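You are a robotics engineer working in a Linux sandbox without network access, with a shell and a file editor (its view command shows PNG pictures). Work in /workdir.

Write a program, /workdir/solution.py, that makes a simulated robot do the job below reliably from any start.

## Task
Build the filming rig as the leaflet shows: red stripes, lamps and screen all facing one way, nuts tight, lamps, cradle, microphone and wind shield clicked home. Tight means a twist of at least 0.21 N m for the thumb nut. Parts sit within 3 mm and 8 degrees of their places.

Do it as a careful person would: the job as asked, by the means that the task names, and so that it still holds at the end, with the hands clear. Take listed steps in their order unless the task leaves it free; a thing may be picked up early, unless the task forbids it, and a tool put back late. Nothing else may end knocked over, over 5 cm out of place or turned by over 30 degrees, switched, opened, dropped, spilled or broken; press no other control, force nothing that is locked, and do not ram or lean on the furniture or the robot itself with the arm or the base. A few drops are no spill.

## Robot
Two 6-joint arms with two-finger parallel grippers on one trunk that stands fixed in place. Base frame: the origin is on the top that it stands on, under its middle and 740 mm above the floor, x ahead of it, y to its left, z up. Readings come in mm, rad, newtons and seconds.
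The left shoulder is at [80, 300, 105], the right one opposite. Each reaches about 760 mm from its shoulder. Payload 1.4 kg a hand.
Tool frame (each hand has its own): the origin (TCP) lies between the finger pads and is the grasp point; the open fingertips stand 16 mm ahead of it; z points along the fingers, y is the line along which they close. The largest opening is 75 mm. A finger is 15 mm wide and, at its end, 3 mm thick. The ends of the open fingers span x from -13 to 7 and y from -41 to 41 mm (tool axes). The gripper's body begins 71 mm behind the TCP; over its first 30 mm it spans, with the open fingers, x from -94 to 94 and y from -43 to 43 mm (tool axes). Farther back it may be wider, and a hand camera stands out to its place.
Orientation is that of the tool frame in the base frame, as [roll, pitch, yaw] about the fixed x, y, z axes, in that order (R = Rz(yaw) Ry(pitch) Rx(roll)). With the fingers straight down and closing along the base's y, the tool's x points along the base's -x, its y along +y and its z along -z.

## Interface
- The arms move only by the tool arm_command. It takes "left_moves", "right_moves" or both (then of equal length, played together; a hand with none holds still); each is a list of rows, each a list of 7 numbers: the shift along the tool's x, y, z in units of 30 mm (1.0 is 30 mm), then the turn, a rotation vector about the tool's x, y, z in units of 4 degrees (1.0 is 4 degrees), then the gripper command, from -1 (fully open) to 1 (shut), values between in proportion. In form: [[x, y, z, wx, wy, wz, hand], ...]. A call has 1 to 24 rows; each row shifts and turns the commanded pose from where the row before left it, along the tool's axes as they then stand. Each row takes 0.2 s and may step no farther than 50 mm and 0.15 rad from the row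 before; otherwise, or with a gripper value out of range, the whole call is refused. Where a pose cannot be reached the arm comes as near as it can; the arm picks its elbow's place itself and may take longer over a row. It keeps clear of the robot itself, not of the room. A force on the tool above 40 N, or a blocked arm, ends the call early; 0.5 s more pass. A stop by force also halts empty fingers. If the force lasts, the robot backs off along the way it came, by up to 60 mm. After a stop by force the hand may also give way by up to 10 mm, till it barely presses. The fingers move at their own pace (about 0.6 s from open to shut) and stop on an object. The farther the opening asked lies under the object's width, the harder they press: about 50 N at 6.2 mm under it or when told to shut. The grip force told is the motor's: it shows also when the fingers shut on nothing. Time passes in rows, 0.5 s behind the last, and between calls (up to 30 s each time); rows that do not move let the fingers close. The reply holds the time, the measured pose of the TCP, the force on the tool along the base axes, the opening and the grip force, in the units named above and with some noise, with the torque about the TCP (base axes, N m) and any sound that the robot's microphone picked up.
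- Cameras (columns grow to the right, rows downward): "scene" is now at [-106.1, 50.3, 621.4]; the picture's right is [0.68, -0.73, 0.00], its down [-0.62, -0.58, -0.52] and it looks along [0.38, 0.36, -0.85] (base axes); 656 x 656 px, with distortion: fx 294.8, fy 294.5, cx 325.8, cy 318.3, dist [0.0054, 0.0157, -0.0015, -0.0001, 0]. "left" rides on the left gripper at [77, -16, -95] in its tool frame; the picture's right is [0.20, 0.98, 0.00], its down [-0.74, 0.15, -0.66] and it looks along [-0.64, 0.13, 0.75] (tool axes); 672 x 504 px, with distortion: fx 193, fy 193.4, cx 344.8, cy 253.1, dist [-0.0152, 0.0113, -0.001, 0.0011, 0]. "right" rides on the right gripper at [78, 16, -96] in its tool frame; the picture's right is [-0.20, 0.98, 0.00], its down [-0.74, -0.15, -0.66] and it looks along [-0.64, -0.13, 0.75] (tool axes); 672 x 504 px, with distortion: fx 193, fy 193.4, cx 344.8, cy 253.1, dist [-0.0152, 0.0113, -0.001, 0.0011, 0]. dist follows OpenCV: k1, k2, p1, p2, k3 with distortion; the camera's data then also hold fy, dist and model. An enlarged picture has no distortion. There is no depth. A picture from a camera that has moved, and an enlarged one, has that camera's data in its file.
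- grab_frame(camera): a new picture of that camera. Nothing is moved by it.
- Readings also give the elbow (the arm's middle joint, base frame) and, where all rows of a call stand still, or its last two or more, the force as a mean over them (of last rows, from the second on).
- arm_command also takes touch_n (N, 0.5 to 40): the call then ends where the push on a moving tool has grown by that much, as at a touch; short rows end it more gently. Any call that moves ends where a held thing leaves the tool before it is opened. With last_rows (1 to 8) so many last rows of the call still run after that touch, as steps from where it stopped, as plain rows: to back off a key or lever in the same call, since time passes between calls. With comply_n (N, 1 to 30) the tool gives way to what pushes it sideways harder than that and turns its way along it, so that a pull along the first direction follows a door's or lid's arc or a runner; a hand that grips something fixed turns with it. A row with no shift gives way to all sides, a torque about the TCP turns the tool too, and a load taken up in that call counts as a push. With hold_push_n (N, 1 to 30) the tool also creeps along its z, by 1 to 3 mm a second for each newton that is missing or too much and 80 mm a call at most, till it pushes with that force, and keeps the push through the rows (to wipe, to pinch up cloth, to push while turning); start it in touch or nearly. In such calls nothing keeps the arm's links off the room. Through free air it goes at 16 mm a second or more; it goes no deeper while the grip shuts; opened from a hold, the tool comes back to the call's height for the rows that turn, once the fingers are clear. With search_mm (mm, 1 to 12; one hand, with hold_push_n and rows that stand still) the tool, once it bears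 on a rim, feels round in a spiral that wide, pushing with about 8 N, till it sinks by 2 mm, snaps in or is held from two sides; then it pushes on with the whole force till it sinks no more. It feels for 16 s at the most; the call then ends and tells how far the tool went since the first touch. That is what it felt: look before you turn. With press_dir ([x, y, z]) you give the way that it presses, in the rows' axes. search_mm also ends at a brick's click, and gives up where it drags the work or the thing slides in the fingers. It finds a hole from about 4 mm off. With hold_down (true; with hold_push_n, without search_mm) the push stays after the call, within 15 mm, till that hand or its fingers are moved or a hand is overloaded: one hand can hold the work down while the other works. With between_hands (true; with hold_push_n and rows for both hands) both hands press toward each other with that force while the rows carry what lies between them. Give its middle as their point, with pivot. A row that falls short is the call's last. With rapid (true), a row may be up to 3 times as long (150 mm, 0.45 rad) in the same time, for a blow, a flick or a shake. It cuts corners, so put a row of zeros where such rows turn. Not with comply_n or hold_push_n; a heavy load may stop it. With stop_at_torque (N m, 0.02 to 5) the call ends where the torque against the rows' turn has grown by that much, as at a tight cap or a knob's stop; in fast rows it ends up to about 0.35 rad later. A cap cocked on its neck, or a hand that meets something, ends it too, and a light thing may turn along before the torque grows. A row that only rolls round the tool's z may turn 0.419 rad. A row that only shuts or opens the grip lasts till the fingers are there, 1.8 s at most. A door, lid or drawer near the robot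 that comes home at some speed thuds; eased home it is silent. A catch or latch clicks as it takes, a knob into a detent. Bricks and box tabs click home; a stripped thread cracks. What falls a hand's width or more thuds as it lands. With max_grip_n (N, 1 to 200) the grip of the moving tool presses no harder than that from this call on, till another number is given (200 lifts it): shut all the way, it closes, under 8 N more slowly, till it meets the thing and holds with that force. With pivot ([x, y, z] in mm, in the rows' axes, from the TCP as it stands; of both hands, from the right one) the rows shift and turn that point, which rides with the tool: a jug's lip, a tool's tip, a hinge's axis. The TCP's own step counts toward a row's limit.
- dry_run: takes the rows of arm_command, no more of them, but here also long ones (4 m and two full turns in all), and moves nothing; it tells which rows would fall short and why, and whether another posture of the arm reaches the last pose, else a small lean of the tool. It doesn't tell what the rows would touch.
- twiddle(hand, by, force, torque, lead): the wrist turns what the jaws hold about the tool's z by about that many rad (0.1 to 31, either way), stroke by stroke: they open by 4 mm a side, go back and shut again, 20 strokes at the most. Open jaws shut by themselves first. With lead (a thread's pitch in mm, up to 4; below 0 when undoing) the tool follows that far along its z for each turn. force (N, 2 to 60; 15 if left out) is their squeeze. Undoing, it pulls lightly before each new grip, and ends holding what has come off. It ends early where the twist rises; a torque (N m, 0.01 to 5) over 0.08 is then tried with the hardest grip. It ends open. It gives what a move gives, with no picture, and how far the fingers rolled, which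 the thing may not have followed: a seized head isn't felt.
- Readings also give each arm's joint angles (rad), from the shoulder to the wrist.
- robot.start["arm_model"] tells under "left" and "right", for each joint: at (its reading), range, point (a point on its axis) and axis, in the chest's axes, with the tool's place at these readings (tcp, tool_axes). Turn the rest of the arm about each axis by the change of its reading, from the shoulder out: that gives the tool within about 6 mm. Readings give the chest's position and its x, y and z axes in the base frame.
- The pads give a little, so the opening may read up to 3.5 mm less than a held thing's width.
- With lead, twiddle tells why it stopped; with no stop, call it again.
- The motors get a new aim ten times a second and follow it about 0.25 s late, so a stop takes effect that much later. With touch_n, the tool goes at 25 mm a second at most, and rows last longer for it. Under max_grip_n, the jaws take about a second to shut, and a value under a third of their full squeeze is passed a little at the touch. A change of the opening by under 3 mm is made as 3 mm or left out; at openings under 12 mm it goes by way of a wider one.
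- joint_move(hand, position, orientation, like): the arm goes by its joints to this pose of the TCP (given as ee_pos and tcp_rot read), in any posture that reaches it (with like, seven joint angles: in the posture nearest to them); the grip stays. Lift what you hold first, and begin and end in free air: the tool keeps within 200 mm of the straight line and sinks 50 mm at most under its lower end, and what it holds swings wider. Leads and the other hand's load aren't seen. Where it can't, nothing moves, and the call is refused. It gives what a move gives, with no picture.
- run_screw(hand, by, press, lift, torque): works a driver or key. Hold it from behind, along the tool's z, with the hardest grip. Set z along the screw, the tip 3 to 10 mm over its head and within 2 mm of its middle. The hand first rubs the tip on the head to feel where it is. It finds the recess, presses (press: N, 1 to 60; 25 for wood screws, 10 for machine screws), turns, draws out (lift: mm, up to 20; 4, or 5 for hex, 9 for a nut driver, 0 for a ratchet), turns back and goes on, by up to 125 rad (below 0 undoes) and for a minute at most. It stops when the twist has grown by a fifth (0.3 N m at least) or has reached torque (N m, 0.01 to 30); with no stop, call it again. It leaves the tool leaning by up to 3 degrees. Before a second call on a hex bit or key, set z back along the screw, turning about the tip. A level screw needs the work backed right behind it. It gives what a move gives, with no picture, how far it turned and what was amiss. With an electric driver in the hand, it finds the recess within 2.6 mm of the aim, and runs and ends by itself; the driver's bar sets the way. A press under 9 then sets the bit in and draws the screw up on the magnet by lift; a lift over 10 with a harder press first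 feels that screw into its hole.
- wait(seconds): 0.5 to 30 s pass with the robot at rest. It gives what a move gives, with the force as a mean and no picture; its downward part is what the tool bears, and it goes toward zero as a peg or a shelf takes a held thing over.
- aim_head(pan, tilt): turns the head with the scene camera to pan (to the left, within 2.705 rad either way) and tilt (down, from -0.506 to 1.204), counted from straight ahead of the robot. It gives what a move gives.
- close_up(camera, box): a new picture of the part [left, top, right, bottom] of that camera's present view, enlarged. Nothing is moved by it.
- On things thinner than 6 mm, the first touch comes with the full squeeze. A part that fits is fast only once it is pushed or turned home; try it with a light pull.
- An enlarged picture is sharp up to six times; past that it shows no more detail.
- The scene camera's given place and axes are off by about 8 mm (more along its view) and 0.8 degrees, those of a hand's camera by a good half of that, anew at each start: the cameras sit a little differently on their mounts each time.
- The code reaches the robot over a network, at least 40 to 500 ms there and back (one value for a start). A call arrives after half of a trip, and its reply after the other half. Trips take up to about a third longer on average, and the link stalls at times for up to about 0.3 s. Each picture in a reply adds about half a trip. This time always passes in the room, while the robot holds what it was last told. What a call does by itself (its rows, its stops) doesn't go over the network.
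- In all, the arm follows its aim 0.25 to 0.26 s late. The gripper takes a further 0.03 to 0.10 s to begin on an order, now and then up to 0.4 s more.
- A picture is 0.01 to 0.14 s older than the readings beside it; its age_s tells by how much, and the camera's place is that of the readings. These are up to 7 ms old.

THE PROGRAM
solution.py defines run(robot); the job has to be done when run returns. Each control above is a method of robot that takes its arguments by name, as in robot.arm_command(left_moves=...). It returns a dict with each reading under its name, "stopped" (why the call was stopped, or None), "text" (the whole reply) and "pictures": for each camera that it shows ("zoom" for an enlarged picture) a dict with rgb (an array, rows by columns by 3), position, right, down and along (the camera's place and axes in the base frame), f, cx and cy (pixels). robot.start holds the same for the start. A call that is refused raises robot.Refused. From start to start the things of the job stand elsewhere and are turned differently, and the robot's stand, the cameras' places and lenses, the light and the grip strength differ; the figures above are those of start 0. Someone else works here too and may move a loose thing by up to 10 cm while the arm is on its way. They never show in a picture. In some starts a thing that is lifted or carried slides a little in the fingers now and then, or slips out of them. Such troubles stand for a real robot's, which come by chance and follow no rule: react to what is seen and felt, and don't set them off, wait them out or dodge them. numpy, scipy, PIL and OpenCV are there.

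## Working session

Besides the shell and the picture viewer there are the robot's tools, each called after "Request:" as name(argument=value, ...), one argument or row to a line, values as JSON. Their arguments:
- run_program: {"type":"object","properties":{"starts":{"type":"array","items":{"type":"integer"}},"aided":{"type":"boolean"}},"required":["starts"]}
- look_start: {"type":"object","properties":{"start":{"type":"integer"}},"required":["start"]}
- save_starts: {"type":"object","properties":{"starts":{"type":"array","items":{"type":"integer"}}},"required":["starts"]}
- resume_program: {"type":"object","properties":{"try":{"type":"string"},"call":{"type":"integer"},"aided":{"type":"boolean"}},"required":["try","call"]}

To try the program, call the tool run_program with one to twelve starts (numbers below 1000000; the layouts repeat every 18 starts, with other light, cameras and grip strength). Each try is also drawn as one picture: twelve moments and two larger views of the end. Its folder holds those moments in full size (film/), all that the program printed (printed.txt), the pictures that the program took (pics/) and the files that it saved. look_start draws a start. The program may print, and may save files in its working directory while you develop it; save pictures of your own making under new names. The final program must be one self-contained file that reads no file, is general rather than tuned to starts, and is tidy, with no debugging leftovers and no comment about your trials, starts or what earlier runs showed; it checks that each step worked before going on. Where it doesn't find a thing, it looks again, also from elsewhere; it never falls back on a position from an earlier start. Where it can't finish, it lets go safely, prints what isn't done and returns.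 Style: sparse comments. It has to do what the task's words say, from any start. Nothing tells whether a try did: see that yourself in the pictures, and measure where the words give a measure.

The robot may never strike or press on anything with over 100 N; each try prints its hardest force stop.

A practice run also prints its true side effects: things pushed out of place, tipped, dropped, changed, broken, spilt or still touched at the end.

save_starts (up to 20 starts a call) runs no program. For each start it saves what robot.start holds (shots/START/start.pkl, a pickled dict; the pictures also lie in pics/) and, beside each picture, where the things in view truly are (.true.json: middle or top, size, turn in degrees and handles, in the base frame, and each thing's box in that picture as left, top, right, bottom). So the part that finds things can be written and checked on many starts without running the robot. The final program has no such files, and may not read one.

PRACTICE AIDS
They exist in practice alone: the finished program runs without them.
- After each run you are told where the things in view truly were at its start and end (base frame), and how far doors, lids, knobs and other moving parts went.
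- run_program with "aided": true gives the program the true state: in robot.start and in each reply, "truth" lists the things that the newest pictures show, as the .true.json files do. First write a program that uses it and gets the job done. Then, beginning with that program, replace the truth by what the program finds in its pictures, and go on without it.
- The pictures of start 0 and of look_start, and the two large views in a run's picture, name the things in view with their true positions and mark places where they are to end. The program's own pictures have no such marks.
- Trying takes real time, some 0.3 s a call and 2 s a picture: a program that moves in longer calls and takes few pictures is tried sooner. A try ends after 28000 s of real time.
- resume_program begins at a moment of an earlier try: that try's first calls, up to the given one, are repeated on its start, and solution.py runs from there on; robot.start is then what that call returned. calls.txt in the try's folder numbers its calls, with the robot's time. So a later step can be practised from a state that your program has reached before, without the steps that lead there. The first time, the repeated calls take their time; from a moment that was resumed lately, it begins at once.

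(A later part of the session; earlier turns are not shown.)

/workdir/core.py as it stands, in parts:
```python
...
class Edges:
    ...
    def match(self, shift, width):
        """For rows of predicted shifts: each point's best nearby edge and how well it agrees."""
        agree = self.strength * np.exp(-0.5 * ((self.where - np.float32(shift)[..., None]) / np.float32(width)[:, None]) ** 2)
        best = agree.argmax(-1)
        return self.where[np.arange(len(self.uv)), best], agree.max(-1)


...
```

Request:
run_program(
  starts=[2,3,4,8,0,1,7,11],
  aided=true,
)

```text
start 2: the program ran to its end; ended at 1506 s after 824 calls; force stops 0; side effects: none; picture: runs/023_start2/film.png
truly, at the start (base frame, mm): rig base middle [240.0, 300.0, 61.0], turned 90.0 degrees; cross bar middle [406.0, 304.0, 7.0], turned 95.0 degrees; spacer tube middle [263.0, 601.0, 44.0], turned 98.0 degrees; battery pack middle [195.0, -82.0, 31.0], turned 93.0 degrees; warm filter middle [245.0, -79.0, 35.0], turned 93.0 degrees; spacer tube middle [255.0, 662.0, 44.0], turned 98.0 degrees; battery pack middle [190.0, 14.0, 31.0], turned 93.0 degrees; warm filter middle [240.0, 17.0, 35.0], turned 93.0 degrees; smartphone middle [149.0, 585.0, 40.0], turned 98.0 degrees; shutter remote middle [408.0, 3.0, 9.0], turned 126.0 degrees; thumb nut middle [412.0, 511.0, 8.0], turned 68.0 degrees; video lamp middle [132.0, -85.0, 44.0], turned 93.0 degrees; thumb nut middle [393.0, 589.0, 8.0], turned 110.0 degrees; video lamp middle [126.0, 11.0, 44.0], turned 93.0 degrees; phone cradle middle [204.0, 593.0, 45.0], turned 98.0 degrees; stick microphone middle [272.0, 539.0, 49.0], turned 98.0 degrees
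truly, at the end (base frame, mm): rig base middle [240.0, 300.0, 61.0], turned 90.0 degrees; cross bar middle [200.0, 301.0, 99.0], turned 90.0 degrees; spacer tube middle [200.0, 225.0, 52.0], turned 44.0 degrees; battery pack middle [184.0, 435.0, 155.0], turned 90.0 degrees; warm filter middle [213.0, 435.0, 151.0], turned 89.0 degrees; spacer tube middle [200.0, 375.0, 52.0], turned 90.0 degrees; battery pack middle [183.0, 166.0, 155.0], turned 90.0 degrees; warm filter middle [212.0, 166.0, 151.0], turned 90.0 degrees; smartphone middle [109.0, 575.0, 40.0], turned 112.0 degrees; thumb nut middle [200.0, 225.0, 113.0], turned -17.0 degrees; video lamp middle [196.0, 166.0, 130.0], turned 90.0 degrees; thumb nut middle [200.0, 375.0, 113.0], turned 77.0 degrees; video lamp middle [197.0, 436.0, 130.0], turned 90.0 degrees; phone cradle middle [200.0, 301.0, 131.0], turned 90.0 degrees; stick microphone middle [270.0, 250.0, 55.0], turned 60.0 degrees; wind shield middle [270.0, 250.0, 91.0], turned 127.0 degrees
sp, 4 * EZ)
    ~~~~~~~~~~^^^^^^^^^^^^^^^^^^^^^^^^^^
  File "/workdir/core.py", line 1540, in seize
    raise Trouble(f"the fingers missed the {body.kind}")
core.Trouble: the fingers missed the phone

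calls 824 pics 215 real 2408

start 3: the program crashed; ended at 1240 s after 824 calls; force stops 0; side effects: rig cell1 is still touched; picture: runs/023_start3/film.png
truly, at the start (base frame, mm): rig base middle [240.0, 400.0, 61.0], turned 90.0 degrees; cross bar middle [406.0, 391.0, 7.0], turned 74.0 degrees; spacer tube middle [248.0, 705.0, 44.0], turned 76.0 degrees; battery pack middle [203.0, 108.0, 31.0], turned 92.0 degrees; warm filter middle [253.0, 110.0, 35.0], turned 92.0 degrees; spacer tube middle [264.0, 765.0, 44.0], turned 76.0 degrees; battery pack middle [200.0, 204.0, 31.0], turned 92.0 degrees; warm filter middle [250.0, 206.0, 35.0], turned 92.0 degrees; smartphone middle [137.0, 734.0, 40.0], turned 76.0 degrees; shutter remote middle [345.0, 73.0, 9.0], turned 92.0 degrees; thumb nut middle [384.0, 620.0, 8.0], turned 124.0 degrees; video lamp middle [139.0, 107.0, 44.0], turned 92.0 degrees; thumb nut middle [341.0, 686.0, 8.0], turned 119.0 degrees; video lamp middle [136.0, 203.0, 44.0], turned 92.0 degrees; phone cradle middle [190.0, 720.0, 45.0], turned 76.0 degrees; stick microphone middle [233.0, 645.0, 49.0], turned 76.0 degrees
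truly, at the end (base frame, mm): rig base middle [240.0, 400.0, 61.0], turned 90.0 degrees; cross bar middle [200.0, 401.0, 99.0], turned 90.0 degrees; spacer tube middle [201.0, 325.0, 52.0], turned 60.0 degrees; battery pack middle [184.0, 536.0, 155.0], turned 90.0 degrees; warm filter middle [253.0, 110.0, 35.0], turned 92.0 degrees; spacer tube middle [200.0, 475.0, 52.0], turned 75.0 degrees; battery pack middle [184.0, 271.0, 190.0], turned 90.0 degrees; warm filter middle [250.0, 206.0, 35.0], turned 92.0 degrees; smartphone middle [137.0, 734.0, 40.0], turned 76.0 degrees; shutter remote middle [270.0, 444.0, 21.0], turned 90.0 degrees; thumb nut middle [200.0, 325.0, 113.0], turned 15.0 degrees; video lamp middle [196.0, 266.0, 130.0], turned 90.0 degrees; thumb nut middle [200.0, 475.0, 113.0], turned -13.0 degrees; video lamp middle [196.0, 536.0, 130.0], turned 90.0 degrees; phone cradle middle [200.0, 401.0, 131.0], turned 90.0 degrees; stick microphone middle [270.0, 350.0, 55.0], turned 15.0 degrees
    raise LinAlgError("SVD did not converge")
numpy.linalg.LinAlgError: SVD did not converge

calls 824 pics 169 real 2206
Traceback (most recent call last):
  File "solution.py", line 24, in run
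    save(R)
    ~~~~^^^
  File "/workdir/dev.py", line 94, in save
    flush(); pickle.dump((R.start,R.log),open(name,'wb'))
    ~~~~~^^
  File "/workdir/dev.py", line 50, in flush
    im=overlay(w,v,[b for b in w.known() if b.kind not in('camera','tool')])
  File "/workdir/dev.py", line 39, in overlay
    e=Edges(view,bodies,bl,most=4000)
  File "/workdir/core.py", line 431, in __init__
    s = body.shape.samples(apply(inv(body.pose), eye))
  File "/workdir/core.py", line 216, in samples
    at, along, normal, sector = self.outline(points, eye)
                                ~~~~~~~~~~~~^^^^^^^^^^^^^
  File "/workdir/core.py", line 183, in outline
    p = (points - eye) @ np.linalg.svd([middle - eye])[2].T
                         ~~~~~~~~~~~~~^^^^^^^^^^^^^^^^
numpy.linalg.LinAlgError: SVD did not converge

start 4: the program ran to its end; ended at 1080 s after 633 calls; force stops 0; side effects: none; picture: runs/023_start4/film.png
truly, at the start (base frame, mm): rig base middle [240.0, 350.0, 61.0], turned 90.0 degrees; cross bar middle [363.0, 356.0, 7.0], turned 93.0 degrees; spacer tube middle [238.0, 681.0, 44.0], turned 92.0 degrees; battery pack middle [205.0, -23.0, 31.0], turned 90.0 degrees; warm filter middle [255.0, -23.0, 35.0], turned 90.0 degrees; spacer tube middle [235.0, 743.0, 44.0], turned 92.0 degrees; battery pack middle [205.0, 73.0, 31.0], turned 90.0 degrees; warm filter middle [255.0, 73.0, 35.0], turned 90.0 degrees; smartphone middle [123.0, 677.0, 40.0], turned 92.0 degrees; shutter remote middle [437.0, 62.0, 9.0], turned 70.0 degrees; thumb nut middle [345.0, 557.0, 8.0], turned 108.0 degrees; video lamp middle [141.0, -22.0, 44.0], turned 90.0 degrees; thumb nut middle [363.0, 637.0, 8.0], turned 112.0 degrees; video lamp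 middle [141.0, 74.0, 44.0], turned 90.0 degrees; phone cradle middle [178.0, 679.0, 45.0], turned 92.0 degrees; stick microphone middle [240.0, 619.0, 49.0], turned 92.0 degrees
truly, at the end (base frame, mm): rig base middle [240.0, 350.0, 61.0], turned 90.0 degrees; cross bar middle [200.0, 350.0, 99.0], turned 90.0 degrees; spacer tube middle [200.0, 275.0, 52.0], turned 60.0 degrees; battery pack middle [205.0, -22.0, 31.0], turned 90.0 degrees; warm filter middle [255.0, -23.0, 35.0], turned 90.0 degrees; battery pack middle [184.0, 215.0, 155.0], turned 91.0 degrees; warm filter middle [212.0, 215.0, 151.0], turned 91.0 degrees; smartphone middle [200.0, 349.0, 170.0], turned 90.0 degrees; shutter remote middle [270.0, 394.0, 21.0], turned 90.0 degrees; thumb nut middle [200.0, 275.0, 113.0], turned 41.0 degrees; video lamp middle [196.0, 215.0, 130.0], turned 91.0 degrees; thumb nut middle [200.0, 425.0, 113.0], turned 162.0 degrees; video lamp middle [131.0, 61.0, 42.0], turned 89.0 degrees; phone cradle middle [200.0, 350.0, 131.0], turned 90.0 degrees; stick microphone middle [270.0, 300.0, 55.0], turned 60.0 degrees; wind shield middle [270.0, 300.0, 91.0], turned 112.0 degrees
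SLIP 9 lamp 521 [157.  71.  84.] [([141.0, -22.0, 44.0], [54.0, 44.0, 72.0], 90.0), ([131.0, 61.0, 42.0], [54.0, 44.0, 72.0], 89.0)]
finished
calls 633 pics 163 real 1866

start 8: the program ran to its end; ended at 1036 s after 607 calls; force stops 1, the hardest at 40 N; side effects: none; picture: runs/023_start8/film.png
truly, at the start (base frame, mm): rig base middle [240.0, 400.0, 61.0], turned 90.0 degrees; cross bar middle [425.0, 402.0, 7.0], turned 85.0 degrees; spacer tube middle [271.0, 707.0, 44.0], turned 77.0 degrees; battery pack middle [233.0, 59.0, 31.0], turned 119.0 degrees; warm filter middle [277.0, 83.0, 35.0], turned 119.0 degrees; spacer tube middle [285.0, 767.0, 44.0], turned 77.0 degrees; battery pack middle [186.0, 142.0, 31.0], turned 119.0 degrees; warm filter middle [230.0, 167.0, 35.0], turned 119.0 degrees; smartphone middle [159.0, 733.0, 40.0], turned 77.0 degrees; shutter remote middle [369.0, 94.0, 9.0], turned 122.0 degrees; thumb nut middle [272.0, 570.0, 8.0], turned 99.0 degrees; video lamp middle [177.0, 27.0, 44.0], turned 119.0 degrees; thumb nut middle [405.0, 716.0, 8.0], turned 60.0 degrees; video lamp middle [130.0, 111.0, 44.0], turned 119.0 degrees; phone cradle middle [212.0, 720.0, 45.0], turned 77.0 degrees; stick microphone middle [257.0, 646.0, 49.0], turned 77.0 degrees
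truly, at the end (base frame, mm): rig base middle [240.0, 400.0, 61.0], turned 90.0 degrees; cross bar middle [200.0, 400.0, 99.0], turned 90.0 degrees; spacer tube middle [200.0, 324.0, 52.0], turned 60.0 degrees; battery pack middle [233.0, 59.0, 31.0], turned 119.0 degrees; warm filter middle [277.0, 83.0, 35.0], turned 119.0 degrees; spacer tube middle [200.0, 476.0, 52.0], turned 75.0 degrees; battery pack middle [186.0, 142.0, 31.0], turned 119.0 degrees; warm filter middle [230.0, 167.0, 35.0], turned 119.0 degrees; smartphone middle [159.0, 733.0, 40.0], turned 77.0 degrees; thumb nut middle [200.0, 325.0, 113.0], turned 14.0 degrees; video lamp middle [135.0, 264.0, 26.0], turned 67.0 degrees; thumb nut middle [200.0, 475.0, 113.0], turned 45.0 degrees; video lamp middle [196.0, 535.0, 130.0], turned 90.0 degrees; phone cradle middle [200.0, 400.0, 131.0], turned 90.0 degrees; stick microphone middle [270.0, 350.0, 55.0], turned 15.0 degrees; wind shield middle [270.0, 350.0, 91.0], turned 120.0 degrees
elf.finish(seat)
           ~~~~~~~~~~~^^^^^^
  File "/workdir/core.py", line 1677, in finish
    raise Trouble(f"the {seat.body.kind} does not click home")
core.Trouble: the lamp does not click home

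calls 607 pics 144 real 1833

start 0: the program ran to its end; ended at 1282 s after 736 calls; force stops 0; side effects: none; picture: runs/023_start0/film.png
truly, at the start (base frame, mm): rig base middle [240.0, 400.0, 61.0], turned 90.0 degrees; cross bar middle [395.0, 383.0, 7.0], turned 87.0 degrees; spacer tube middle [272.0, 727.0, 44.0], turned 98.0 degrees; battery pack middle [195.0, 55.0, 31.0], turned 82.0 degrees; warm filter middle [245.0, 48.0, 35.0], turned 82.0 degrees; spacer tube middle [263.0, 788.0, 44.0], turned 98.0 degrees; battery pack middle [209.0, 150.0, 31.0], turned 82.0 degrees; warm filter middle [258.0, 143.0, 35.0], turned 82.0 degrees; smartphone middle [158.0, 710.0, 40.0], turned 98.0 degrees; shutter remote middle [393.0, 79.0, 9.0], turned 61.0 degrees; thumb nut middle [447.0, 617.0, 8.0], turned 83.0 degrees; video lamp middle [132.0, 64.0, 44.0], turned 82.0 degrees; thumb nut middle [398.0, 697.0, 8.0], turned 105.0 degrees; video lamp middle [146.0, 159.0, 44.0], turned 82.0 degrees; phone cradle middle [213.0, 718.0, 45.0], turned 98.0 degrees; stick microphone middle [281.0, 665.0, 49.0], turned 98.0 degrees
truly, at the end (base frame, mm): rig base middle [240.0, 400.0, 61.0], turned 90.0 degrees; cross bar middle [200.0, 400.0, 99.0], turned 90.0 degrees; spacer tube middle [199.0, 325.0, 52.0], turned 75.0 degrees; battery pack middle [183.0, 534.0, 155.0], turned 90.0 degrees; warm filter middle [211.0, 535.0, 151.0], turned 91.0 degrees; spacer tube middle [199.0, 475.0, 52.0], turned 76.0 degrees; battery pack middle [184.0, 265.0, 155.0], turned 90.0 degrees; warm filter middle [213.0, 265.0, 151.0], turned 90.0 degrees; smartphone middle [200.0, 400.0, 170.0], turned 90.0 degrees; shutter remote middle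 [270.0, 446.0, 21.0], turned 90.0 degrees; thumb nut middle [200.0, 325.0, 113.0], turned 138.0 degrees; video lamp middle [197.0, 265.0, 130.0], turned 90.0 degrees; thumb nut middle [199.0, 475.0, 113.0], turned 68.0 degrees; video lamp middle [195.0, 535.0, 130.0], turned 90.0 degrees; phone cradle middle [200.0, 400.0, 131.0], turned 90.0 degrees; wind shield middle [270.0, 350.0, 91.0], turned 93.0 degrees
finished
calls 736 pics 190 real 2177

start 1: the program ran to its end; ended at 1410 s after 704 calls; force stops 0; side effects: none; picture: runs/023_start1/film.png
truly, at the start (base frame, mm): rig base middle [240.0, 400.0, 61.0], turned 90.0 degrees; cross bar middle [393.0, 385.0, 7.0], turned 97.0 degrees; spacer tube middle [262.0, 719.0, 44.0], turned 65.0 degrees; battery pack middle [193.0, 36.0, 31.0], turned 83.0 degrees; warm filter middle [242.0, 30.0, 35.0], turned 83.0 degrees; spacer tube middle [288.0, 775.0, 44.0], turned 65.0 degrees; battery pack middle [205.0, 132.0, 31.0], turned 83.0 degrees; warm filter middle [255.0, 125.0, 35.0], turned 83.0 degrees; smartphone middle [158.0, 767.0, 40.0], turned 65.0 degrees; shutter remote middle [426.0, 133.0, 9.0], turned 88.0 degrees; thumb nut middle [304.0, 571.0, 8.0], turned 108.0 degrees; video lamp middle [129.0, 44.0, 44.0], turned 83.0 degrees; thumb nut middle [422.0, 617.0, 8.0], turned 104.0 degrees; video lamp middle [142.0, 140.0, 44.0], turned 83.0 degrees; phone cradle middle [208.0, 744.0, 45.0], turned 65.0 degrees; stick microphone middle [236.0, 662.0, 49.0], turned 65.0 degrees
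truly, at the end (base frame, mm): rig base middle [240.0, 400.0, 61.0], turned 90.0 degrees; cross bar middle [200.0, 400.0, 99.0], turned 90.0 degrees; spacer tube middle [200.0, 325.0, 52.0], turned 45.0 degrees; battery pack middle [183.0, 534.0, 155.0], turned 90.0 degrees; warm filter middle [212.0, 535.0, 151.0], turned 90.0 degrees; spacer tube middle [200.0, 475.0, 52.0], turned 45.0 degrees; battery pack middle [183.0, 265.0, 155.0], turned 90.0 degrees; warm filter middle [212.0, 264.0, 151.0], turned 90.0 degrees; smartphone middle [200.0, 399.0, 170.0], turned 90.0 degrees; shutter remote middle [270.0, 444.0, 21.0], turned 90.0 degrees; thumb nut middle [200.0, 325.0, 113.0], turned 45.0 degrees; video lamp middle [196.0, 265.0, 130.0], turned 90.0 degrees; thumb nut middle [200.0, 475.0, 113.0], turned 160.0 degrees; video lamp middle [196.0, 535.0, 130.0], turned 90.0 degrees; phone cradle middle [200.0, 400.0, 131.0], turned 90.0 degrees; wind shield middle [270.0, 350.0, 91.0], turned 141.0 degrees
finished
calls 704 pics 187 real 2278

start 7: the program ran to its end; ended at 182 s after 128 calls; force stops 0; side effects: rig shield is still touched; picture: runs/023_start7/film.png
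truly, at the start (base frame, mm): rig base middle [240.0, 300.0, 61.0], turned 90.0 degrees; cross bar middle [413.0, 324.0, 7.0], turned 78.0 degrees; spacer tube middle [270.0, 573.0, 44.0], turned 98.0 degrees; battery pack middle [235.0, -97.0, 31.0], turned 81.0 degrees; warm filter middle [285.0, -105.0, 35.0], turned 81.0 degrees; spacer tube middle [261.0, 635.0, 44.0], turned 98.0 degrees; battery pack middle [250.0, -2.0, 31.0], turned 81.0 degrees; warm filter middle [300.0, -10.0, 35.0], turned 81.0 degrees; smartphone middle [156.0, 556.0, 40.0], turned 98.0 degrees; shutter remote middle [392.0, -2.0, 9.0], turned 100.0 degrees; thumb nut middle [366.0, 522.0, 8.0], turned 80.0 degrees; video lamp middle [172.0, -87.0, 44.0], turned 81.0 degrees; thumb nut middle [436.0, 553.0, 8.0], turned 62.0 degrees; video lamp middle [187.0, 8.0, 44.0], turned 81.0 degrees; phone cradle middle [210.0, 564.0, 45.0], turned 98.0 degrees; stick microphone middle [279.0, 512.0, 49.0], turned 98.0 degrees
truly, at the end (base frame, mm): rig base middle [240.0, 300.0, 61.0], turned 90.0 degrees; cross bar middle [413.0, 324.0, 7.0], turned 78.0 degrees; spacer tube middle [270.0, 573.0, 44.0], turned 98.0 degrees; battery pack middle [235.0, -97.0, 31.0], turned 81.0 degrees; warm filter middle [285.0, -105.0, 35.0], turned 81.0 degrees; spacer tube middle [261.0, 635.0, 44.0], turned 98.0 degrees; battery pack middle [250.0, -2.0, 31.0], turned 81.0 degrees; warm filter middle [300.0, -10.0, 35.0], turned 81.0 degrees; smartphone middle [156.0, 556.0, 40.0], turned 98.0 degrees; thumb nut middle [366.0, 522.0, 8.0], turned 80.0 degrees; video lamp middle [172.0, -87.0, 44.0], turned 81.0 degrees; thumb nut middle [436.0, 553.0, 8.0], turned 62.0 degrees; video lamp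 middle [187.0, 8.0, 44.0], turned 81.0 degrees; phone cradle middle [210.0, 564.0, 45.0], turned 98.0 degrees; stick microphone middle [270.0, 250.0, 55.0], turned 60.0 degrees; wind shield middle [418.0, 102.0, 21.0], turned 76.0 degrees
~^^^^^^^^^^
  File "/workdir/core.py", line 876, in play
    raise Trouble(reason)
core.Trouble: stopped in row 1 (left hand): the held thing left the tool; the commanded pose is now the measured one

calls 128 pics 42 real 289

start 11: the program ran to its end; ended at 1283 s after 849 calls; force stops 1, the hardest at 40 N; side effects: none; picture: runs/023_start11/film.png
truly, at the start (base frame, mm): rig base middle [240.0, 400.0, 61.0], turned 90.0 degrees; cross bar middle [396.0, 402.0, 7.0], turned 104.0 degrees; spacer tube middle [254.0, 692.0, 44.0], turned 82.0 degrees; battery pack middle [172.0, 58.0, 31.0], turned 62.0 degrees; warm filter middle [216.0, 34.0, 35.0], turned 62.0 degrees; spacer tube middle [263.0, 753.0, 44.0], turned 82.0 degrees; battery pack middle [218.0, 142.0, 31.0], turned 62.0 degrees; warm filter middle [261.0, 119.0, 35.0], turned 62.0 degrees; smartphone middle [141.0, 708.0, 40.0], turned 82.0 degrees; shutter remote middle [433.0, 179.0, 9.0], turned 90.0 degrees; thumb nut middle [446.0, 601.0, 8.0], turned 71.0 degrees; video lamp middle [116.0, 88.0, 44.0], turned 62.0 degrees; thumb nut middle [342.0, 639.0, 8.0], turned 54.0 degrees; video lamp middle [161.0, 173.0, 44.0], turned 62.0 degrees; phone cradle middle [195.0, 700.0, 45.0], turned 82.0 degrees; stick microphone middle [246.0, 630.0, 49.0], turned 82.0 degrees
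truly, at the end (base frame, mm): rig base middle [240.0, 400.0, 61.0], turned 90.0 degrees; cross bar middle [200.0, 400.0, 99.0], turned 90.0 degrees; spacer tube middle [200.0, 326.0, 52.0], turned 60.0 degrees; battery pack middle [184.0, 535.0, 155.0], turned 90.0 degrees; warm filter middle [213.0, 535.0, 151.0], turned 90.0 degrees; spacer tube middle [200.0, 476.0, 52.0], turned 60.0 degrees; battery pack middle [183.0, 265.0, 155.0], turned 91.0 degrees; warm filter middle [212.0, 264.0, 151.0], turned 91.0 degrees; smartphone middle [200.0, 400.0, 170.0], turned 89.0 degrees; shutter remote middle [269.0, 445.0, 21.0], turned 90.0 degrees; thumb nut middle [200.0, 475.0, 113.0], turned 160.0 degrees; video lamp middle [196.0, 265.0, 130.0], turned 91.0 degrees; thumb nut middle [199.0, 325.0, 113.0], turned 74.0 degrees; video lamp middle [197.0, 535.0, 130.0], turned 90.0 degrees; phone cradle middle [200.0, 400.0, 131.0], turned 90.0 degrees; wind shield middle [269.0, 350.0, 91.0], turned 128.0 degrees
finished
calls 849 pics 184 real 2172
```

```bash
cd /workdir && cat > tr.py <<'EOF'
import sys,glob,re
for d in sorted(glob.glob(f'runs/{sys.argv[1]}*')):
    print(d[5:]); last=''; n=0; out=[]
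    for l in open(d+'/dev.txt'):
        if m:=re.match(r'\s*\[(\d+)\]',l): n=m.group(1)
        if l.startswith('Trying') or 'SLIP' in l or l.startswith('Stopped'):
            t=re.sub(r'stopped in row \d+ |; the commanded.*|Trying the |again','',l.strip())[:90]
            if t!=last: out.append(f'{n}:{t}')
            else: out[-1]+='+'
            last=t
    for o in out: print('   ',o)
EOF
python3 tr.py 023; cat runs/023*/dev.txt | grep -A1 INSPECT | grep -v '^--' | paste - - | awk '{$1="";print}' | sed 's/\[[0-9]*\] agreement//' | sort | awk '{k=$1; a[k]=a[k] " |" $0} END{for(k in a) print a[k]}' | sed -E 's/ (battery|filter|lamp|cradle|tube|bar|remote|shield|microphone|phone) 0/ a0/g; s/\| (battery|filter|lamp|cradle|tube|bar|remote|shield|microphone|phone)/|/2g; s/ +/ /g' | cut -c1-520
```

```text
023_start0
023_start1
023_start11
    288:nut : the fingers missed the nut
    291:nut : (left hand): the force on the tool passed its limit at 40 N (the readings are from a
023_start2
    89:shield : (left hand): the held thing left the tool
    732:phone : the fingers missed the phone++++
023_start3
    769:battery : the battery is not between the fingers
    787:battery : no clear way for the arm+
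023_start4
    517:lamp : (left hand): the held thing left the tool
    517:== [517] t=916 9 lamp SLIP
    521:SLIP 9 lamp 521 [157.  71.  84.] [([141.0, -22.0, 44.0], [54.0, 44.0, 72.0], 90.0), ([131.
023_start7
    75:shield : (left hand): the held thing left the tool++++
023_start8
    519:lamp : (left hand): the force on the tool passed its limit at 40 N (the readings are from 
    551:lamp : the lamp does not click home+++
 | battery [-0.2 -0. -0.1] 0.5 a0.86 | [-0.7 -0.4 0.6] 0.1 a0.70 | [-0.7 0.3 0.4] 0.2 a0.83 | [-0.9 -0.4 0.4] 0.4 a0.84 | [-0.9 0.2 0.4] 0.4 a0.84 | [-1. 0.1 0.3] 0.4 a0.82 | [-1. 0.3 1.1] 0.4 a0.75 | [-1.3 -0.4 0.7] 0.7 a0.82 | [-1.3 0.2 0.8] 0.3 a0.83 | [-1.3 0.3 0.4] 0.7 a0.83
 | cradle [ 0. -0.2 0.4] 0.5 a0.85 | [ 0.1 -0. 0.2] 0.5 a0.90 | [ 0.2 -0.5 0.7] 0.6 a0.89 | [ 0.2 0.2 -0.1] 0.1 a0.87 | [ 0.3 0.5 -0.1] 0.3 a0.91 | [-0.3 -0.7 1.7] 1.1 a0.95 | [0.7 0.1 0.1] 0.5 a0.79
 | phone [ 0.1 -0.1 1. ] 0.9 a0.95 | [ 0.1 -0.5 1.2] 0.9 a0.80 | [ 0.5 0. -0.3] 0.8 a0.87 | [-0. -0.3 -0.5] 0.5 a0.87
 | remote [ 0.2 0.5 -1.7] 0.5 a0.84 | [ 0.5 -0.4 2.3] 1.1 a0.76 | [-0. 0.6 0.9] 2.0 a0.82 | [-0.3 -0.4 1. ] 0.5 a0.83 | [-0.4 0.4 1.8] 1.3 a0.81 | [-0.7 -0.3 1.7] 0.6 a0.82 | [0.2 0.8 0.1] 1.5 a0.82 | [0.3 0.6 0. ] 1.6 a0.85
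 | shield [ 0.3 -0.1 0.8] 0.8 a0.94 | [ 0.3 -0.2 1.5] 0.7 a0.95 | [ 0.4 -0. 1.5] 0.9 a0.95 | [ 0.5 -0.2 1.4] 0.9 a0.96 | [-0. -0.2 1.8] 0.3 a0.93 | [-0. -0.4 1.6] 0.8 a0.96 | [-0.4 -0.2 1.8] 0.6 a0.95
 | microphone [-0.1 -0.3 0.3] 0.2 a0.90 | [-0.2 -0.6 0.9] 0.2 a0.92 | [-0.2 -1.1 2.2] 0.5 a0.91 | [-0.3 -0.6 1.1] 0.1 a0.92 | [-0.4 -0. 1.3] 0.8 a0.93 | [-0.5 -0.2 1.5] 0.4 a0.91 | [-0.8 0.1 1.3] 0.2 a0.92 | [-0.9 -0.2 2. ] 0.4 a0.92
 | tube [ 0.1 3.6 -1.4] 1.6 a0.88 | [ 0.2 -0.8 0.4] 0.5 a0.92 | [ 0.5 2.3 -1.2] 1.3 a0.91 | [ 0.7 -0.7 -0.2] 0.3 a0.90 | [ 1.8 1.6 -0.7] 1.3 a0.91 | [-0. 0.2 0.6] 0.1 a0.86 | [-0.1 0. 0.4] 0.3 a0.85 | [-0.2 -1.5 0.3] 0.7 a0.90 | [-0.2 0.2 0.9] 0.1 a0.84 | [-0.4 -0.7 0.1] 0.6 a0.91 | [-0.5 -0.7 1.4] 0.5 a0.78 | [-0.6 -0.9 -0.3] 0.6 a0.93 | [-0.7 2.3 -0.4] 1.2 a0.88 | [-0.9 -0.3 0.6] 0.3 a0.90
 | lamp [ 0.1 -0. 0.8] 0.1 a0.90 | [-0.1 0.1 0.9] 0.1 a0.90 | [-0.2 -0. 0.8] 0.1 a0.89 | [-0.2 0.1 1.1] 0.1 a0.90 | [-0.3 -0.1 1.1] 0.2 a0.90 | [-0.3 0.1 0.6] 0.1 a0.90 | [-0.3 0.2 0.9] 0.2 a0.73 | [-0.4 0.1 1.3] 0.2 a0.92 | [-0.6 0.3 1.4] 0.1 a0.89 | [0. 0.3 0.5] 0.2 a0.73 | [0.1 0.1 0.3] 0.2 a0.89 | [0.4 0.2 0.9] 0.2 a0.72
 | filter [ 0.2 -0.2 -0.2] 0.3 a0.86 | [ 0.6 0.4 -0.7] 0.8 a0.90 | [ 0.7 -0.1 -0. ] 0.6 a0.88 | [ 0.7 0.2 -0.1] 0.6 a0.86 | [-0. 0.2 -0.1] 0.3 a0.71 | [-0. 0.6 -0.1] 0.1 a0.93 | [-0.5 -0.3 0.2] 0.7 a0.86 | [-0.6 0.1 -0.5] 0.7 a0.77 | [-0.8 -0.1 -0. ] 0.9 a0.74
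 | bar [ 0.1 0.6 -1.1] 0.8 a0.90 | [ 0.3 -1. 0.8] 0.3 a0.90 | [ 0.4 0.5 -0.6] 0.6 a0.93 | [-0.4 0.8 -1.2] 0.6 a0.93 | [-0.5 0.7 -1.5] 0.6 a0.95 | [-0.5 1.4 -0.7] 0.4 a0.94 | [-0.8 0.2 0. ] 0.3 a0.92
```

```bash
cd /workdir && grep -h "seize/grip" runs/023_start7/dev.txt | tail -6 | cut -c1-110; for s in 0 1 2 3 4 8 11; do awk '/== .*microphone done/{f=1} /== .*shield done/{f=0} f' runs/023_start$s/dev.txt | grep -E "seize/grip|set_in/travel|lower" | head -4| cut -c1-125 | sed "s/^/$s/"; done; awk '/== .*microphone done/{f=1} f' runs/015_start0/dev.txt | grep -v " fit " | head -20 | cut -c1-150
```

```text
  [75] t128 pick/seize/grip at [409. 108.  23.] F [ 1.  1. -1.] gap 26.9 5.1 stopped in row 1 (left hand): the
  [86] t139 pick/seize/grip at [409. 108.  22.] F [-1.  0. -0.] gap 24.8 8.4 stopped in row 1 (left hand): the
  [96] t149 pick/seize/grip at [409. 108.  24.] F [1. 0. 1.] gap 24.8 8.9 stopped in row 1 (left hand): the he
  [106] t160 pick/seize/grip at [408. 108.  24.] F [-0.  0. -0.] gap 27.6 3.0 stopped in row 1 (left hand): th
  [117] t171 pick/seize/grip at [410. 108.  23.] F [ 1. -0.  1.] gap 24.8 7.6 stopped in row 1 (left hand): th
  [128] t182 pick/seize/grip at [411. 108.  23.] F [ 2. -2.  0.] gap 24.3 7.8 stopped in row 1 (left hand): th
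0  [84] t155 pick/seize/grip at [376. 171.  23.] F [-2.  1.  0.] gap 26.5 4.4
0  [87] t161 install/set_in/travel at [288. 341. 133.] F [-0. -0. -1.] gap 26.5 4.6 OFF [-1.7 -1.7 37.5] [-0.1 -0.5 -0.2]
0  [97] t173 lower/move/follow at [289. 342. 109.] F [-2.  0. -1.] gap 32.2 43.3 OFF [ 0.1 -1.4 14.9] [-0.  -0.1  0.2]
0  [98] t175 lower/move/follow at [289. 342. 100.] F [ 0. -0. -0.] gap 32.2 42.9 OFF [ 0.2 -1.7  5.9] [ 0.  -0.3  0.1]
1  [75] t166 pick/seize/grip at [332. 112.  23.] F [ 0.  1. -0.] gap 26.4 4.9
1  [78] t174 install/set_in/travel at [256. 346. 132.] F [2. 0. 0.] gap 26.4 5.2 OFF [-0.7 -0.1 37.7] [-0.1  0.2 -0.2]
1  [85] t185 lower/move/follow at [258. 346. 106.] F [1. 0. 1.] gap 32.6 41.6 OFF [ 0.7 -0.2 14.3] [ 0.  0. -0.]
1  [86] t187 lower/move/follow at [258. 347.  96.] F [ 1.  0. -0.] gap 32.6 42.0 OFF [1.  0.3 4.8] [ 0.1 -0.2  0. ]
2  [89] t175 pick/seize/grip at [369.  77.  23.] F [0. 0. 0.] gap 26.0 7.0 stopped in row 1 (left hand): the held thing left t
2  [100] t187 pick/seize/grip at [370.  76.  23.] F [-1.  1.  0.] gap 26.9 4.9
2  [103] t194 install/set_in/travel at [242. 249. 135.] F [ 2. -0.  3.] gap 26.9 4.8 OFF [-0.6 -0.3 37.3] [-0.  -0.1  0.2]
2  [110] t202 lower/move/follow at [245. 249. 109.] F [0. 0. 1.] gap 32.5 51.7 OFF [ 0.8 -0.3 14.6] [-0.2 -0.4  0. ]
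3  [79] t145 pick/seize/grip at [330. 175.  24.] F [-1. -0. -1.] gap 26.5 5.6
3  [82] t151 install/set_in/travel at [268. 343. 133.] F [ 1.  0. -1.] gap 26.7 5.4 OFF [-0.4 -0.3 36. ] [0.1 0.5 0.1]
3  [92] t161 lower/move/follow at [268. 344. 110.] F [-1.  0.  1.] gap 32.4 59.6 OFF [ 0.5 -0.4 15.3] [ 0.1 -0.5 -0.2]
3  [93] t163 lower/move/follow at [268. 344. 100.] F [1. 0. 1.] gap 32.4 59.3 OFF [ 0.7 -0.4  5.8] [ 0.1 -0.3  0. ]
4  [74] t136 pick/seize/grip at [367. 135.  22.] F [0. 1. 1.] gap 26.7 5.4
4  [77] t142 install/set_in/travel at [276. 299. 132.] F [-3.  0. -2.] gap 26.7 5.7 OFF [-0.7 -1.4 36.1] [-0.  -0.5  0.1]
4  [85] t151 lower/move/follow at [277. 301. 107.] F [ 0. -1.  1.] gap 32.5 50.7 OFF [ 1.1 -0.2 15. ] [-0.3 -0.3  0.1]
4  [86] t152 lower/move/follow at [277. 302.  96.] F [-2.  0. -2.] gap 32.5 51.4 OFF [0.9 0.5 3.9] [-0.3 -0.3  0.2]
8  [75] t143 pick/seize/grip at [371. 186.  23.] F [-1.  0.  1.] gap 26.4 4.5
8  [78] t150 install/set_in/travel at [251. 349. 132.] F [ 1. -0.  0.] gap 26.4 4.8 OFF [-2.4 -0.7 37.8] [ 0.1  0.4 -0.3]
8  [85] t158 lower/move/follow at [252. 352. 110.] F [-1.  0.  0.] gap 32.2 37.4 OFF [ 1.2 -0.2 15.7] [ 0.1 -0.2 -0.2]
8  [86] t159 lower/move/follow at [252. 352. 100.] F [ 2. -0.  2.] gap 32.2 37.9 OFF [1.2 0.2 5.8] [ 0.2 -0.5 -0.1]
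11  [76] t132 pick/seize/grip at [376. 197.  22.] F [-0. -0.  1.] gap 26.7 5.2
11  [79] t138 install/set_in/travel at [269. 352. 130.] F [1. 0. 1.] gap 26.7 5.3 OFF [-0.8 -1.9 36.5] [-0.1  0.2 -0.3]
11  [89] t149 lower/move/follow at [270. 354. 108.] F [-1.  0.  1.] gap 32.5 55.6 OFF [ 1.1 -1.  16.5] [-0.1 -0.5 -0.1]
11  [90] t150 lower/move/follow at [270. 355.  99.] F [ 0. -1. -0.] gap 32.5 55.0 OFF [ 1.1 -0.2  7.9] [-0.2 -0.3  0.1]
== [69] t=133 1 microphone done
  [70] t138 install/pick/travel at [372. 173.  71.] F [-5.  1. -1.] gap 49.6
  [72] t140 pick/move/follow at [377. 171.  64.] F [-0.  0.  1.] gap 49.6
  [74] t142 pick/move/follow at [375. 170.  30.] F [-2.  1.  0.] gap 49.6
  [76] t144 settle/move/follow at [377. 170.  24.] F [ 4. -2.  1.] gap 49.6
  [77] t146 install/pick/grip at [377. 170.  23.] F [0. 0. 0.] gap 27.4
  [78] t148 pick/move/follow at [375. 170.  48.] F [-1.  0. -2.] gap 24.4
  [80] t153 install/enter/travel at [290. 342. 135.] F [0. 1. 1.] gap 24.4 OFF [-0.3 -1.7 40. ] [-0.1  0.   0.1]
  [82] t155 enter/move/follow at [290. 342. 127.] F [-1. -0. -0.] gap 27.9 OFF [-0.9 -1.1 31.9] [-0.   0.2 -0.1]
  [84] t157 enter/move/follow at [289. 344. 122.] F [3. 1. 1.] gap 32.6 OFF [-0.5  0.4 27.1] [-0.1  0.1  0. ]
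  [86] t159 enter/move/follow at [288. 343. 119.] F [ 1. -0.  0.] gap 32.6 OFF [-0.8  0.2 24.7] [ 0.   0.5 -0.1]
  [87] t160 enter/move/follow at [289. 343. 119.] F [ 0.  0. -0.] gap 32.6 OFF [ 0.2 -0.3 24.4] [-0.   0.3 -0.1]
  [88] t161 enter/move/follow at [290. 344. 112.] F [ 2.  0. -1.] gap 32.6 OFF [ 0.8 -0.  17.5] [ 0.1 -0.5 -0.1]
  [89] t163 push_home/move/follow at [290. 343.  96.] F [2. 0. 2.] gap 32.6 OFF [ 0.4 -0.2  1.1] [ 0.3 -0.8  0.1]
  [90] t164 push_home/move/follow at [290. 344.  95.] F [1. 0. 6.] gap 32.6 OFF [0.7 0.  0.6] [ 0.2 -0.9  0.1]
  [91] t165 push_home/move/follow at [289. 344.  96.] F [-0.  1.  1.] gap 32.6 OFF [0.3 0.3 1.2] [ 0.2 -0.9  0.1]
  [92] t166 install/let_go/grip at [289. 344.  95.] F [ 1. -0.  0.] gap 43.5
  [93] t168 let_go/move/follow at [289. 343. 136.] F [-1. -0. -0.] gap 43.5
  [95] t173 install/press_on/grip at [290. 344. 136.] F [ 0. -0. -0.] gap 9.1
  [96] t174 settle/move/follow at [288. 344. 138.] F [2. 0. 2.] gap 9.1
```

```bash
cd /workdir && echo S11; awk '/\[27[89]\]|\[28[0-9]\]|\[29[0-6]\]/' runs/023_start11/dev.txt | cut -c1-190 | grep -v "fit tray"; echo S8; awk '/\[50[4-9]\]|\[51[0-9]\]|\[52[0-4]\]/' runs/023_start8/dev.txt | cut -c1-190| grep -v "fit tray"
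```

```text
S11
  [278] t467 screw_down/leave_nut/grip at [197. 331. 126.] F [1. 0. 1.] gap 42.0 0.1
  [279] t472 regrip/swing/follow at [194. 334. 124.] F [ 1. -1.  1.] gap 42.0 0.1
   [280] fit base+7 0.78 moved [-1.   0.8  0.2] 0.1deg 0.3s
  [281] t473 regrip/move/follow at [194. 333. 125.] F [-1. -0. -1.] gap 42.0 0.0
  [282] t475 screw_down/regrip/grip at [198. 333. 125.] F [-0. -0. -1.] gap 28.1 56.9
  [283] t480 screw_down/swing/follow at [201. 323. 124.] F [ 3. -2.  3.] gap 27.9 57.0 OFF [-2.8 -0.5  3.2] [-2.3 -3.   1.2]
  [284] t481 screw_down/leave_nut/grip at [198. 330. 126.] F [1. 1. 1.] gap 42.0 0.0
  [285] t486 regrip/swing/follow at [194. 333. 124.] F [-1. -1.  0.] gap 42.0 0.0
   [286] fit base+7 0.77 moved [-1.4  0.8  0.1] 0.2deg 0.4s
  [287] t487 regrip/move/follow at [194. 333. 124.] F [0. 0. 0.] gap 42.0 0.1
  [288] t489 screw_down/regrip/grip at [199. 336. 124.] F [2. 2. 1.] gap 26.7 57.0
  [289] t490 install/recover/grip at [196. 335. 123.] F [ 1.  0. -0.] gap 36.5 0.1
  [290] t492 back_off/move/follow at [190. 340. 157.] F [-1. -1. -0.] gap 36.5 0.1
   [291] STOP stopped in row 1 (left hand): the force on the tool passed its limit at 40 N (the readings are from after the stop); the commanded pose is now the measured one
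  [291] t493 regrip/swing/follow at [191. 335. 139.] F [1. 1. 3.] gap 36.5 0.1 stops so far: 1, the hardest at 40 N stopped in row 1 (left hand): the force on the tool passed its limit at 40
  [292] t494 install/recover/grip at [191. 336. 139.] F [0. 0. 0.] gap 44.5 0.1 stops so far: 1, the hardest at 40 N
  [293] t496 back_off/move/follow at [190. 337. 176.] F [ 0. -0. -1.] gap 44.5 0.2 stops so far: 1, the hardest at 40 N
  [294] t497 regrip/swing/follow at [197. 329. 129.] F [-2. -0. -1.] gap 44.5 0.0 stops so far: 1, the hardest at 40 N
   [295] fit base+7 0.78 moved [-0.4 -0.1 -0.5] 0.4deg 0.3s
  [296] t499 screw_down/regrip/grip at [199. 329. 129.] F [-1.  2.  1.] gap 28.8 57.2 stops so far: 1, the hardest at 40 N
S8
   [504] fit base+10 0.69 moved [2.6 0.8 1.2] 0.6deg 0.4s
  [505] t912 pick/move/follow at [167.  31. 102.] F [ 1. -1.  1.] gap 69.6 0.0
  [507] t914 seize/move/follow at [168.  31.  65.] F [-0.  0.  0.] gap 69.6 0.0
   [508] agreement lamp 0.86
  [509] t916 settle/move/follow at [167.  30.  61.] F [ 0.  0. -0.] gap 69.6 0.1
  [510] t918 pick/seize/grip at [167.  30.  61.] F [-1. -1.  3.] gap 53.4 54.4
  [511] t919 back_off/move/follow at [169.  31.  86.] F [-0.  0. -2.] gap 53.4 53.6
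   [512] fit base+10 0.69 moved [0.3 0.5 0.3] 0.3deg 0.5s
   [512] fit lamp+0 0.31 moved [-0. -0.  0.] 0.0deg 0.2s
  [513] t926 install/set_in/travel at [184. 268. 174.] F [ 1. -3.  4.] gap 53.4 53.9 OFF [ 0.4  2.9 27.2] [ 0.6 -0.1  0.6]
   [514] fit base+10 0.75 moved [-0.2 -0.9 -0.8] 0.3deg 0.5s
   [514] fit lamp+0 0.32 moved [-0. -0.  0.] 0.0deg 0.2s
  [515] t928 line_up/move/follow at [183. 269. 174.] F [-1. -1. 11.] gap 53.4 54.1 OFF [-0.1  3.2 27. ] [ 0.5 -0.9  0.5]
   [516] fit base+10 0.80 moved [-0.8 -0.2 -0.4] 0.1deg 0.5s
   [516] fit lamp+0 0.50 moved [0.6 0.1 7.8] 2.3deg 0.2s
  [517] t930 line_up/move/follow at [184. 268. 170.] F [-2.  2. 25.] gap 53.6 54.1 OFF [ 0.7  2.6 31.4] [ 0.  -2.5 -0.1]
   [518] fit base+10 0.78 moved [-3.4 -1.  -4.3] 1.1deg 0.5s
   [518] fit lamp+0 0.48 moved [-0.2  0.  -0.1] 0.3deg 0.2s
   [519] STOP stopped in row 2 (left hand): the force on the tool passed its limit at 40 N (the readings are from after the stop); the commanded pose is now the measured one
  [519] t933 line_up/move/follow at [193. 271. 175.] F [-0. -0.  5.] gap 53.4 53.4 OFF [12.1  5.5 36.2] [ 0.7 -5.7  0.1] stops so far: 1, the hardest at 40 N stopped in row 2 (left hand): th
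  [520] t935 back_off/move/follow at [193. 270. 207.] F [-0. -1. -2.] gap 53.4 54.0 OFF [12.1  4.6 67.7] [ 0.5 -4.5  0.2] stops so far: 1, the hardest at 40 N
  [521] t937 install/set_in/travel at [186. 266. 171.] F [-1.  2. 16.] gap 53.4 54.0 OFF [ 2.2  0.7 32.3] [-0.2 -1.1 -0.2] stops so far: 1, the hardest at 40 N
   [522] fit base+10 0.75 moved [ 0.7 -1.1 -0.2] 0.2deg 0.5s
   [522] fit lamp+0 0.41 moved [ 3.1 -0.7 -1.5] 7.0deg 0.4s
  [523] t939 line_up/move/follow at [191. 266. 169.] F [-1.  0. 19.] gap 53.4 54.0 OFF [ 6.3 -0.1 28.8] [-0.3 -3.2 -0.6] stops so far: 1, the hardest at 40 N
   [524] fit base+10 0.79 moved [-0.7 -0.  -0.6] 0.2deg 0.5s
   [524] fit lamp+0 0.48 moved [-3.9  0.1 -1. ] 2.1deg 0.2s
```

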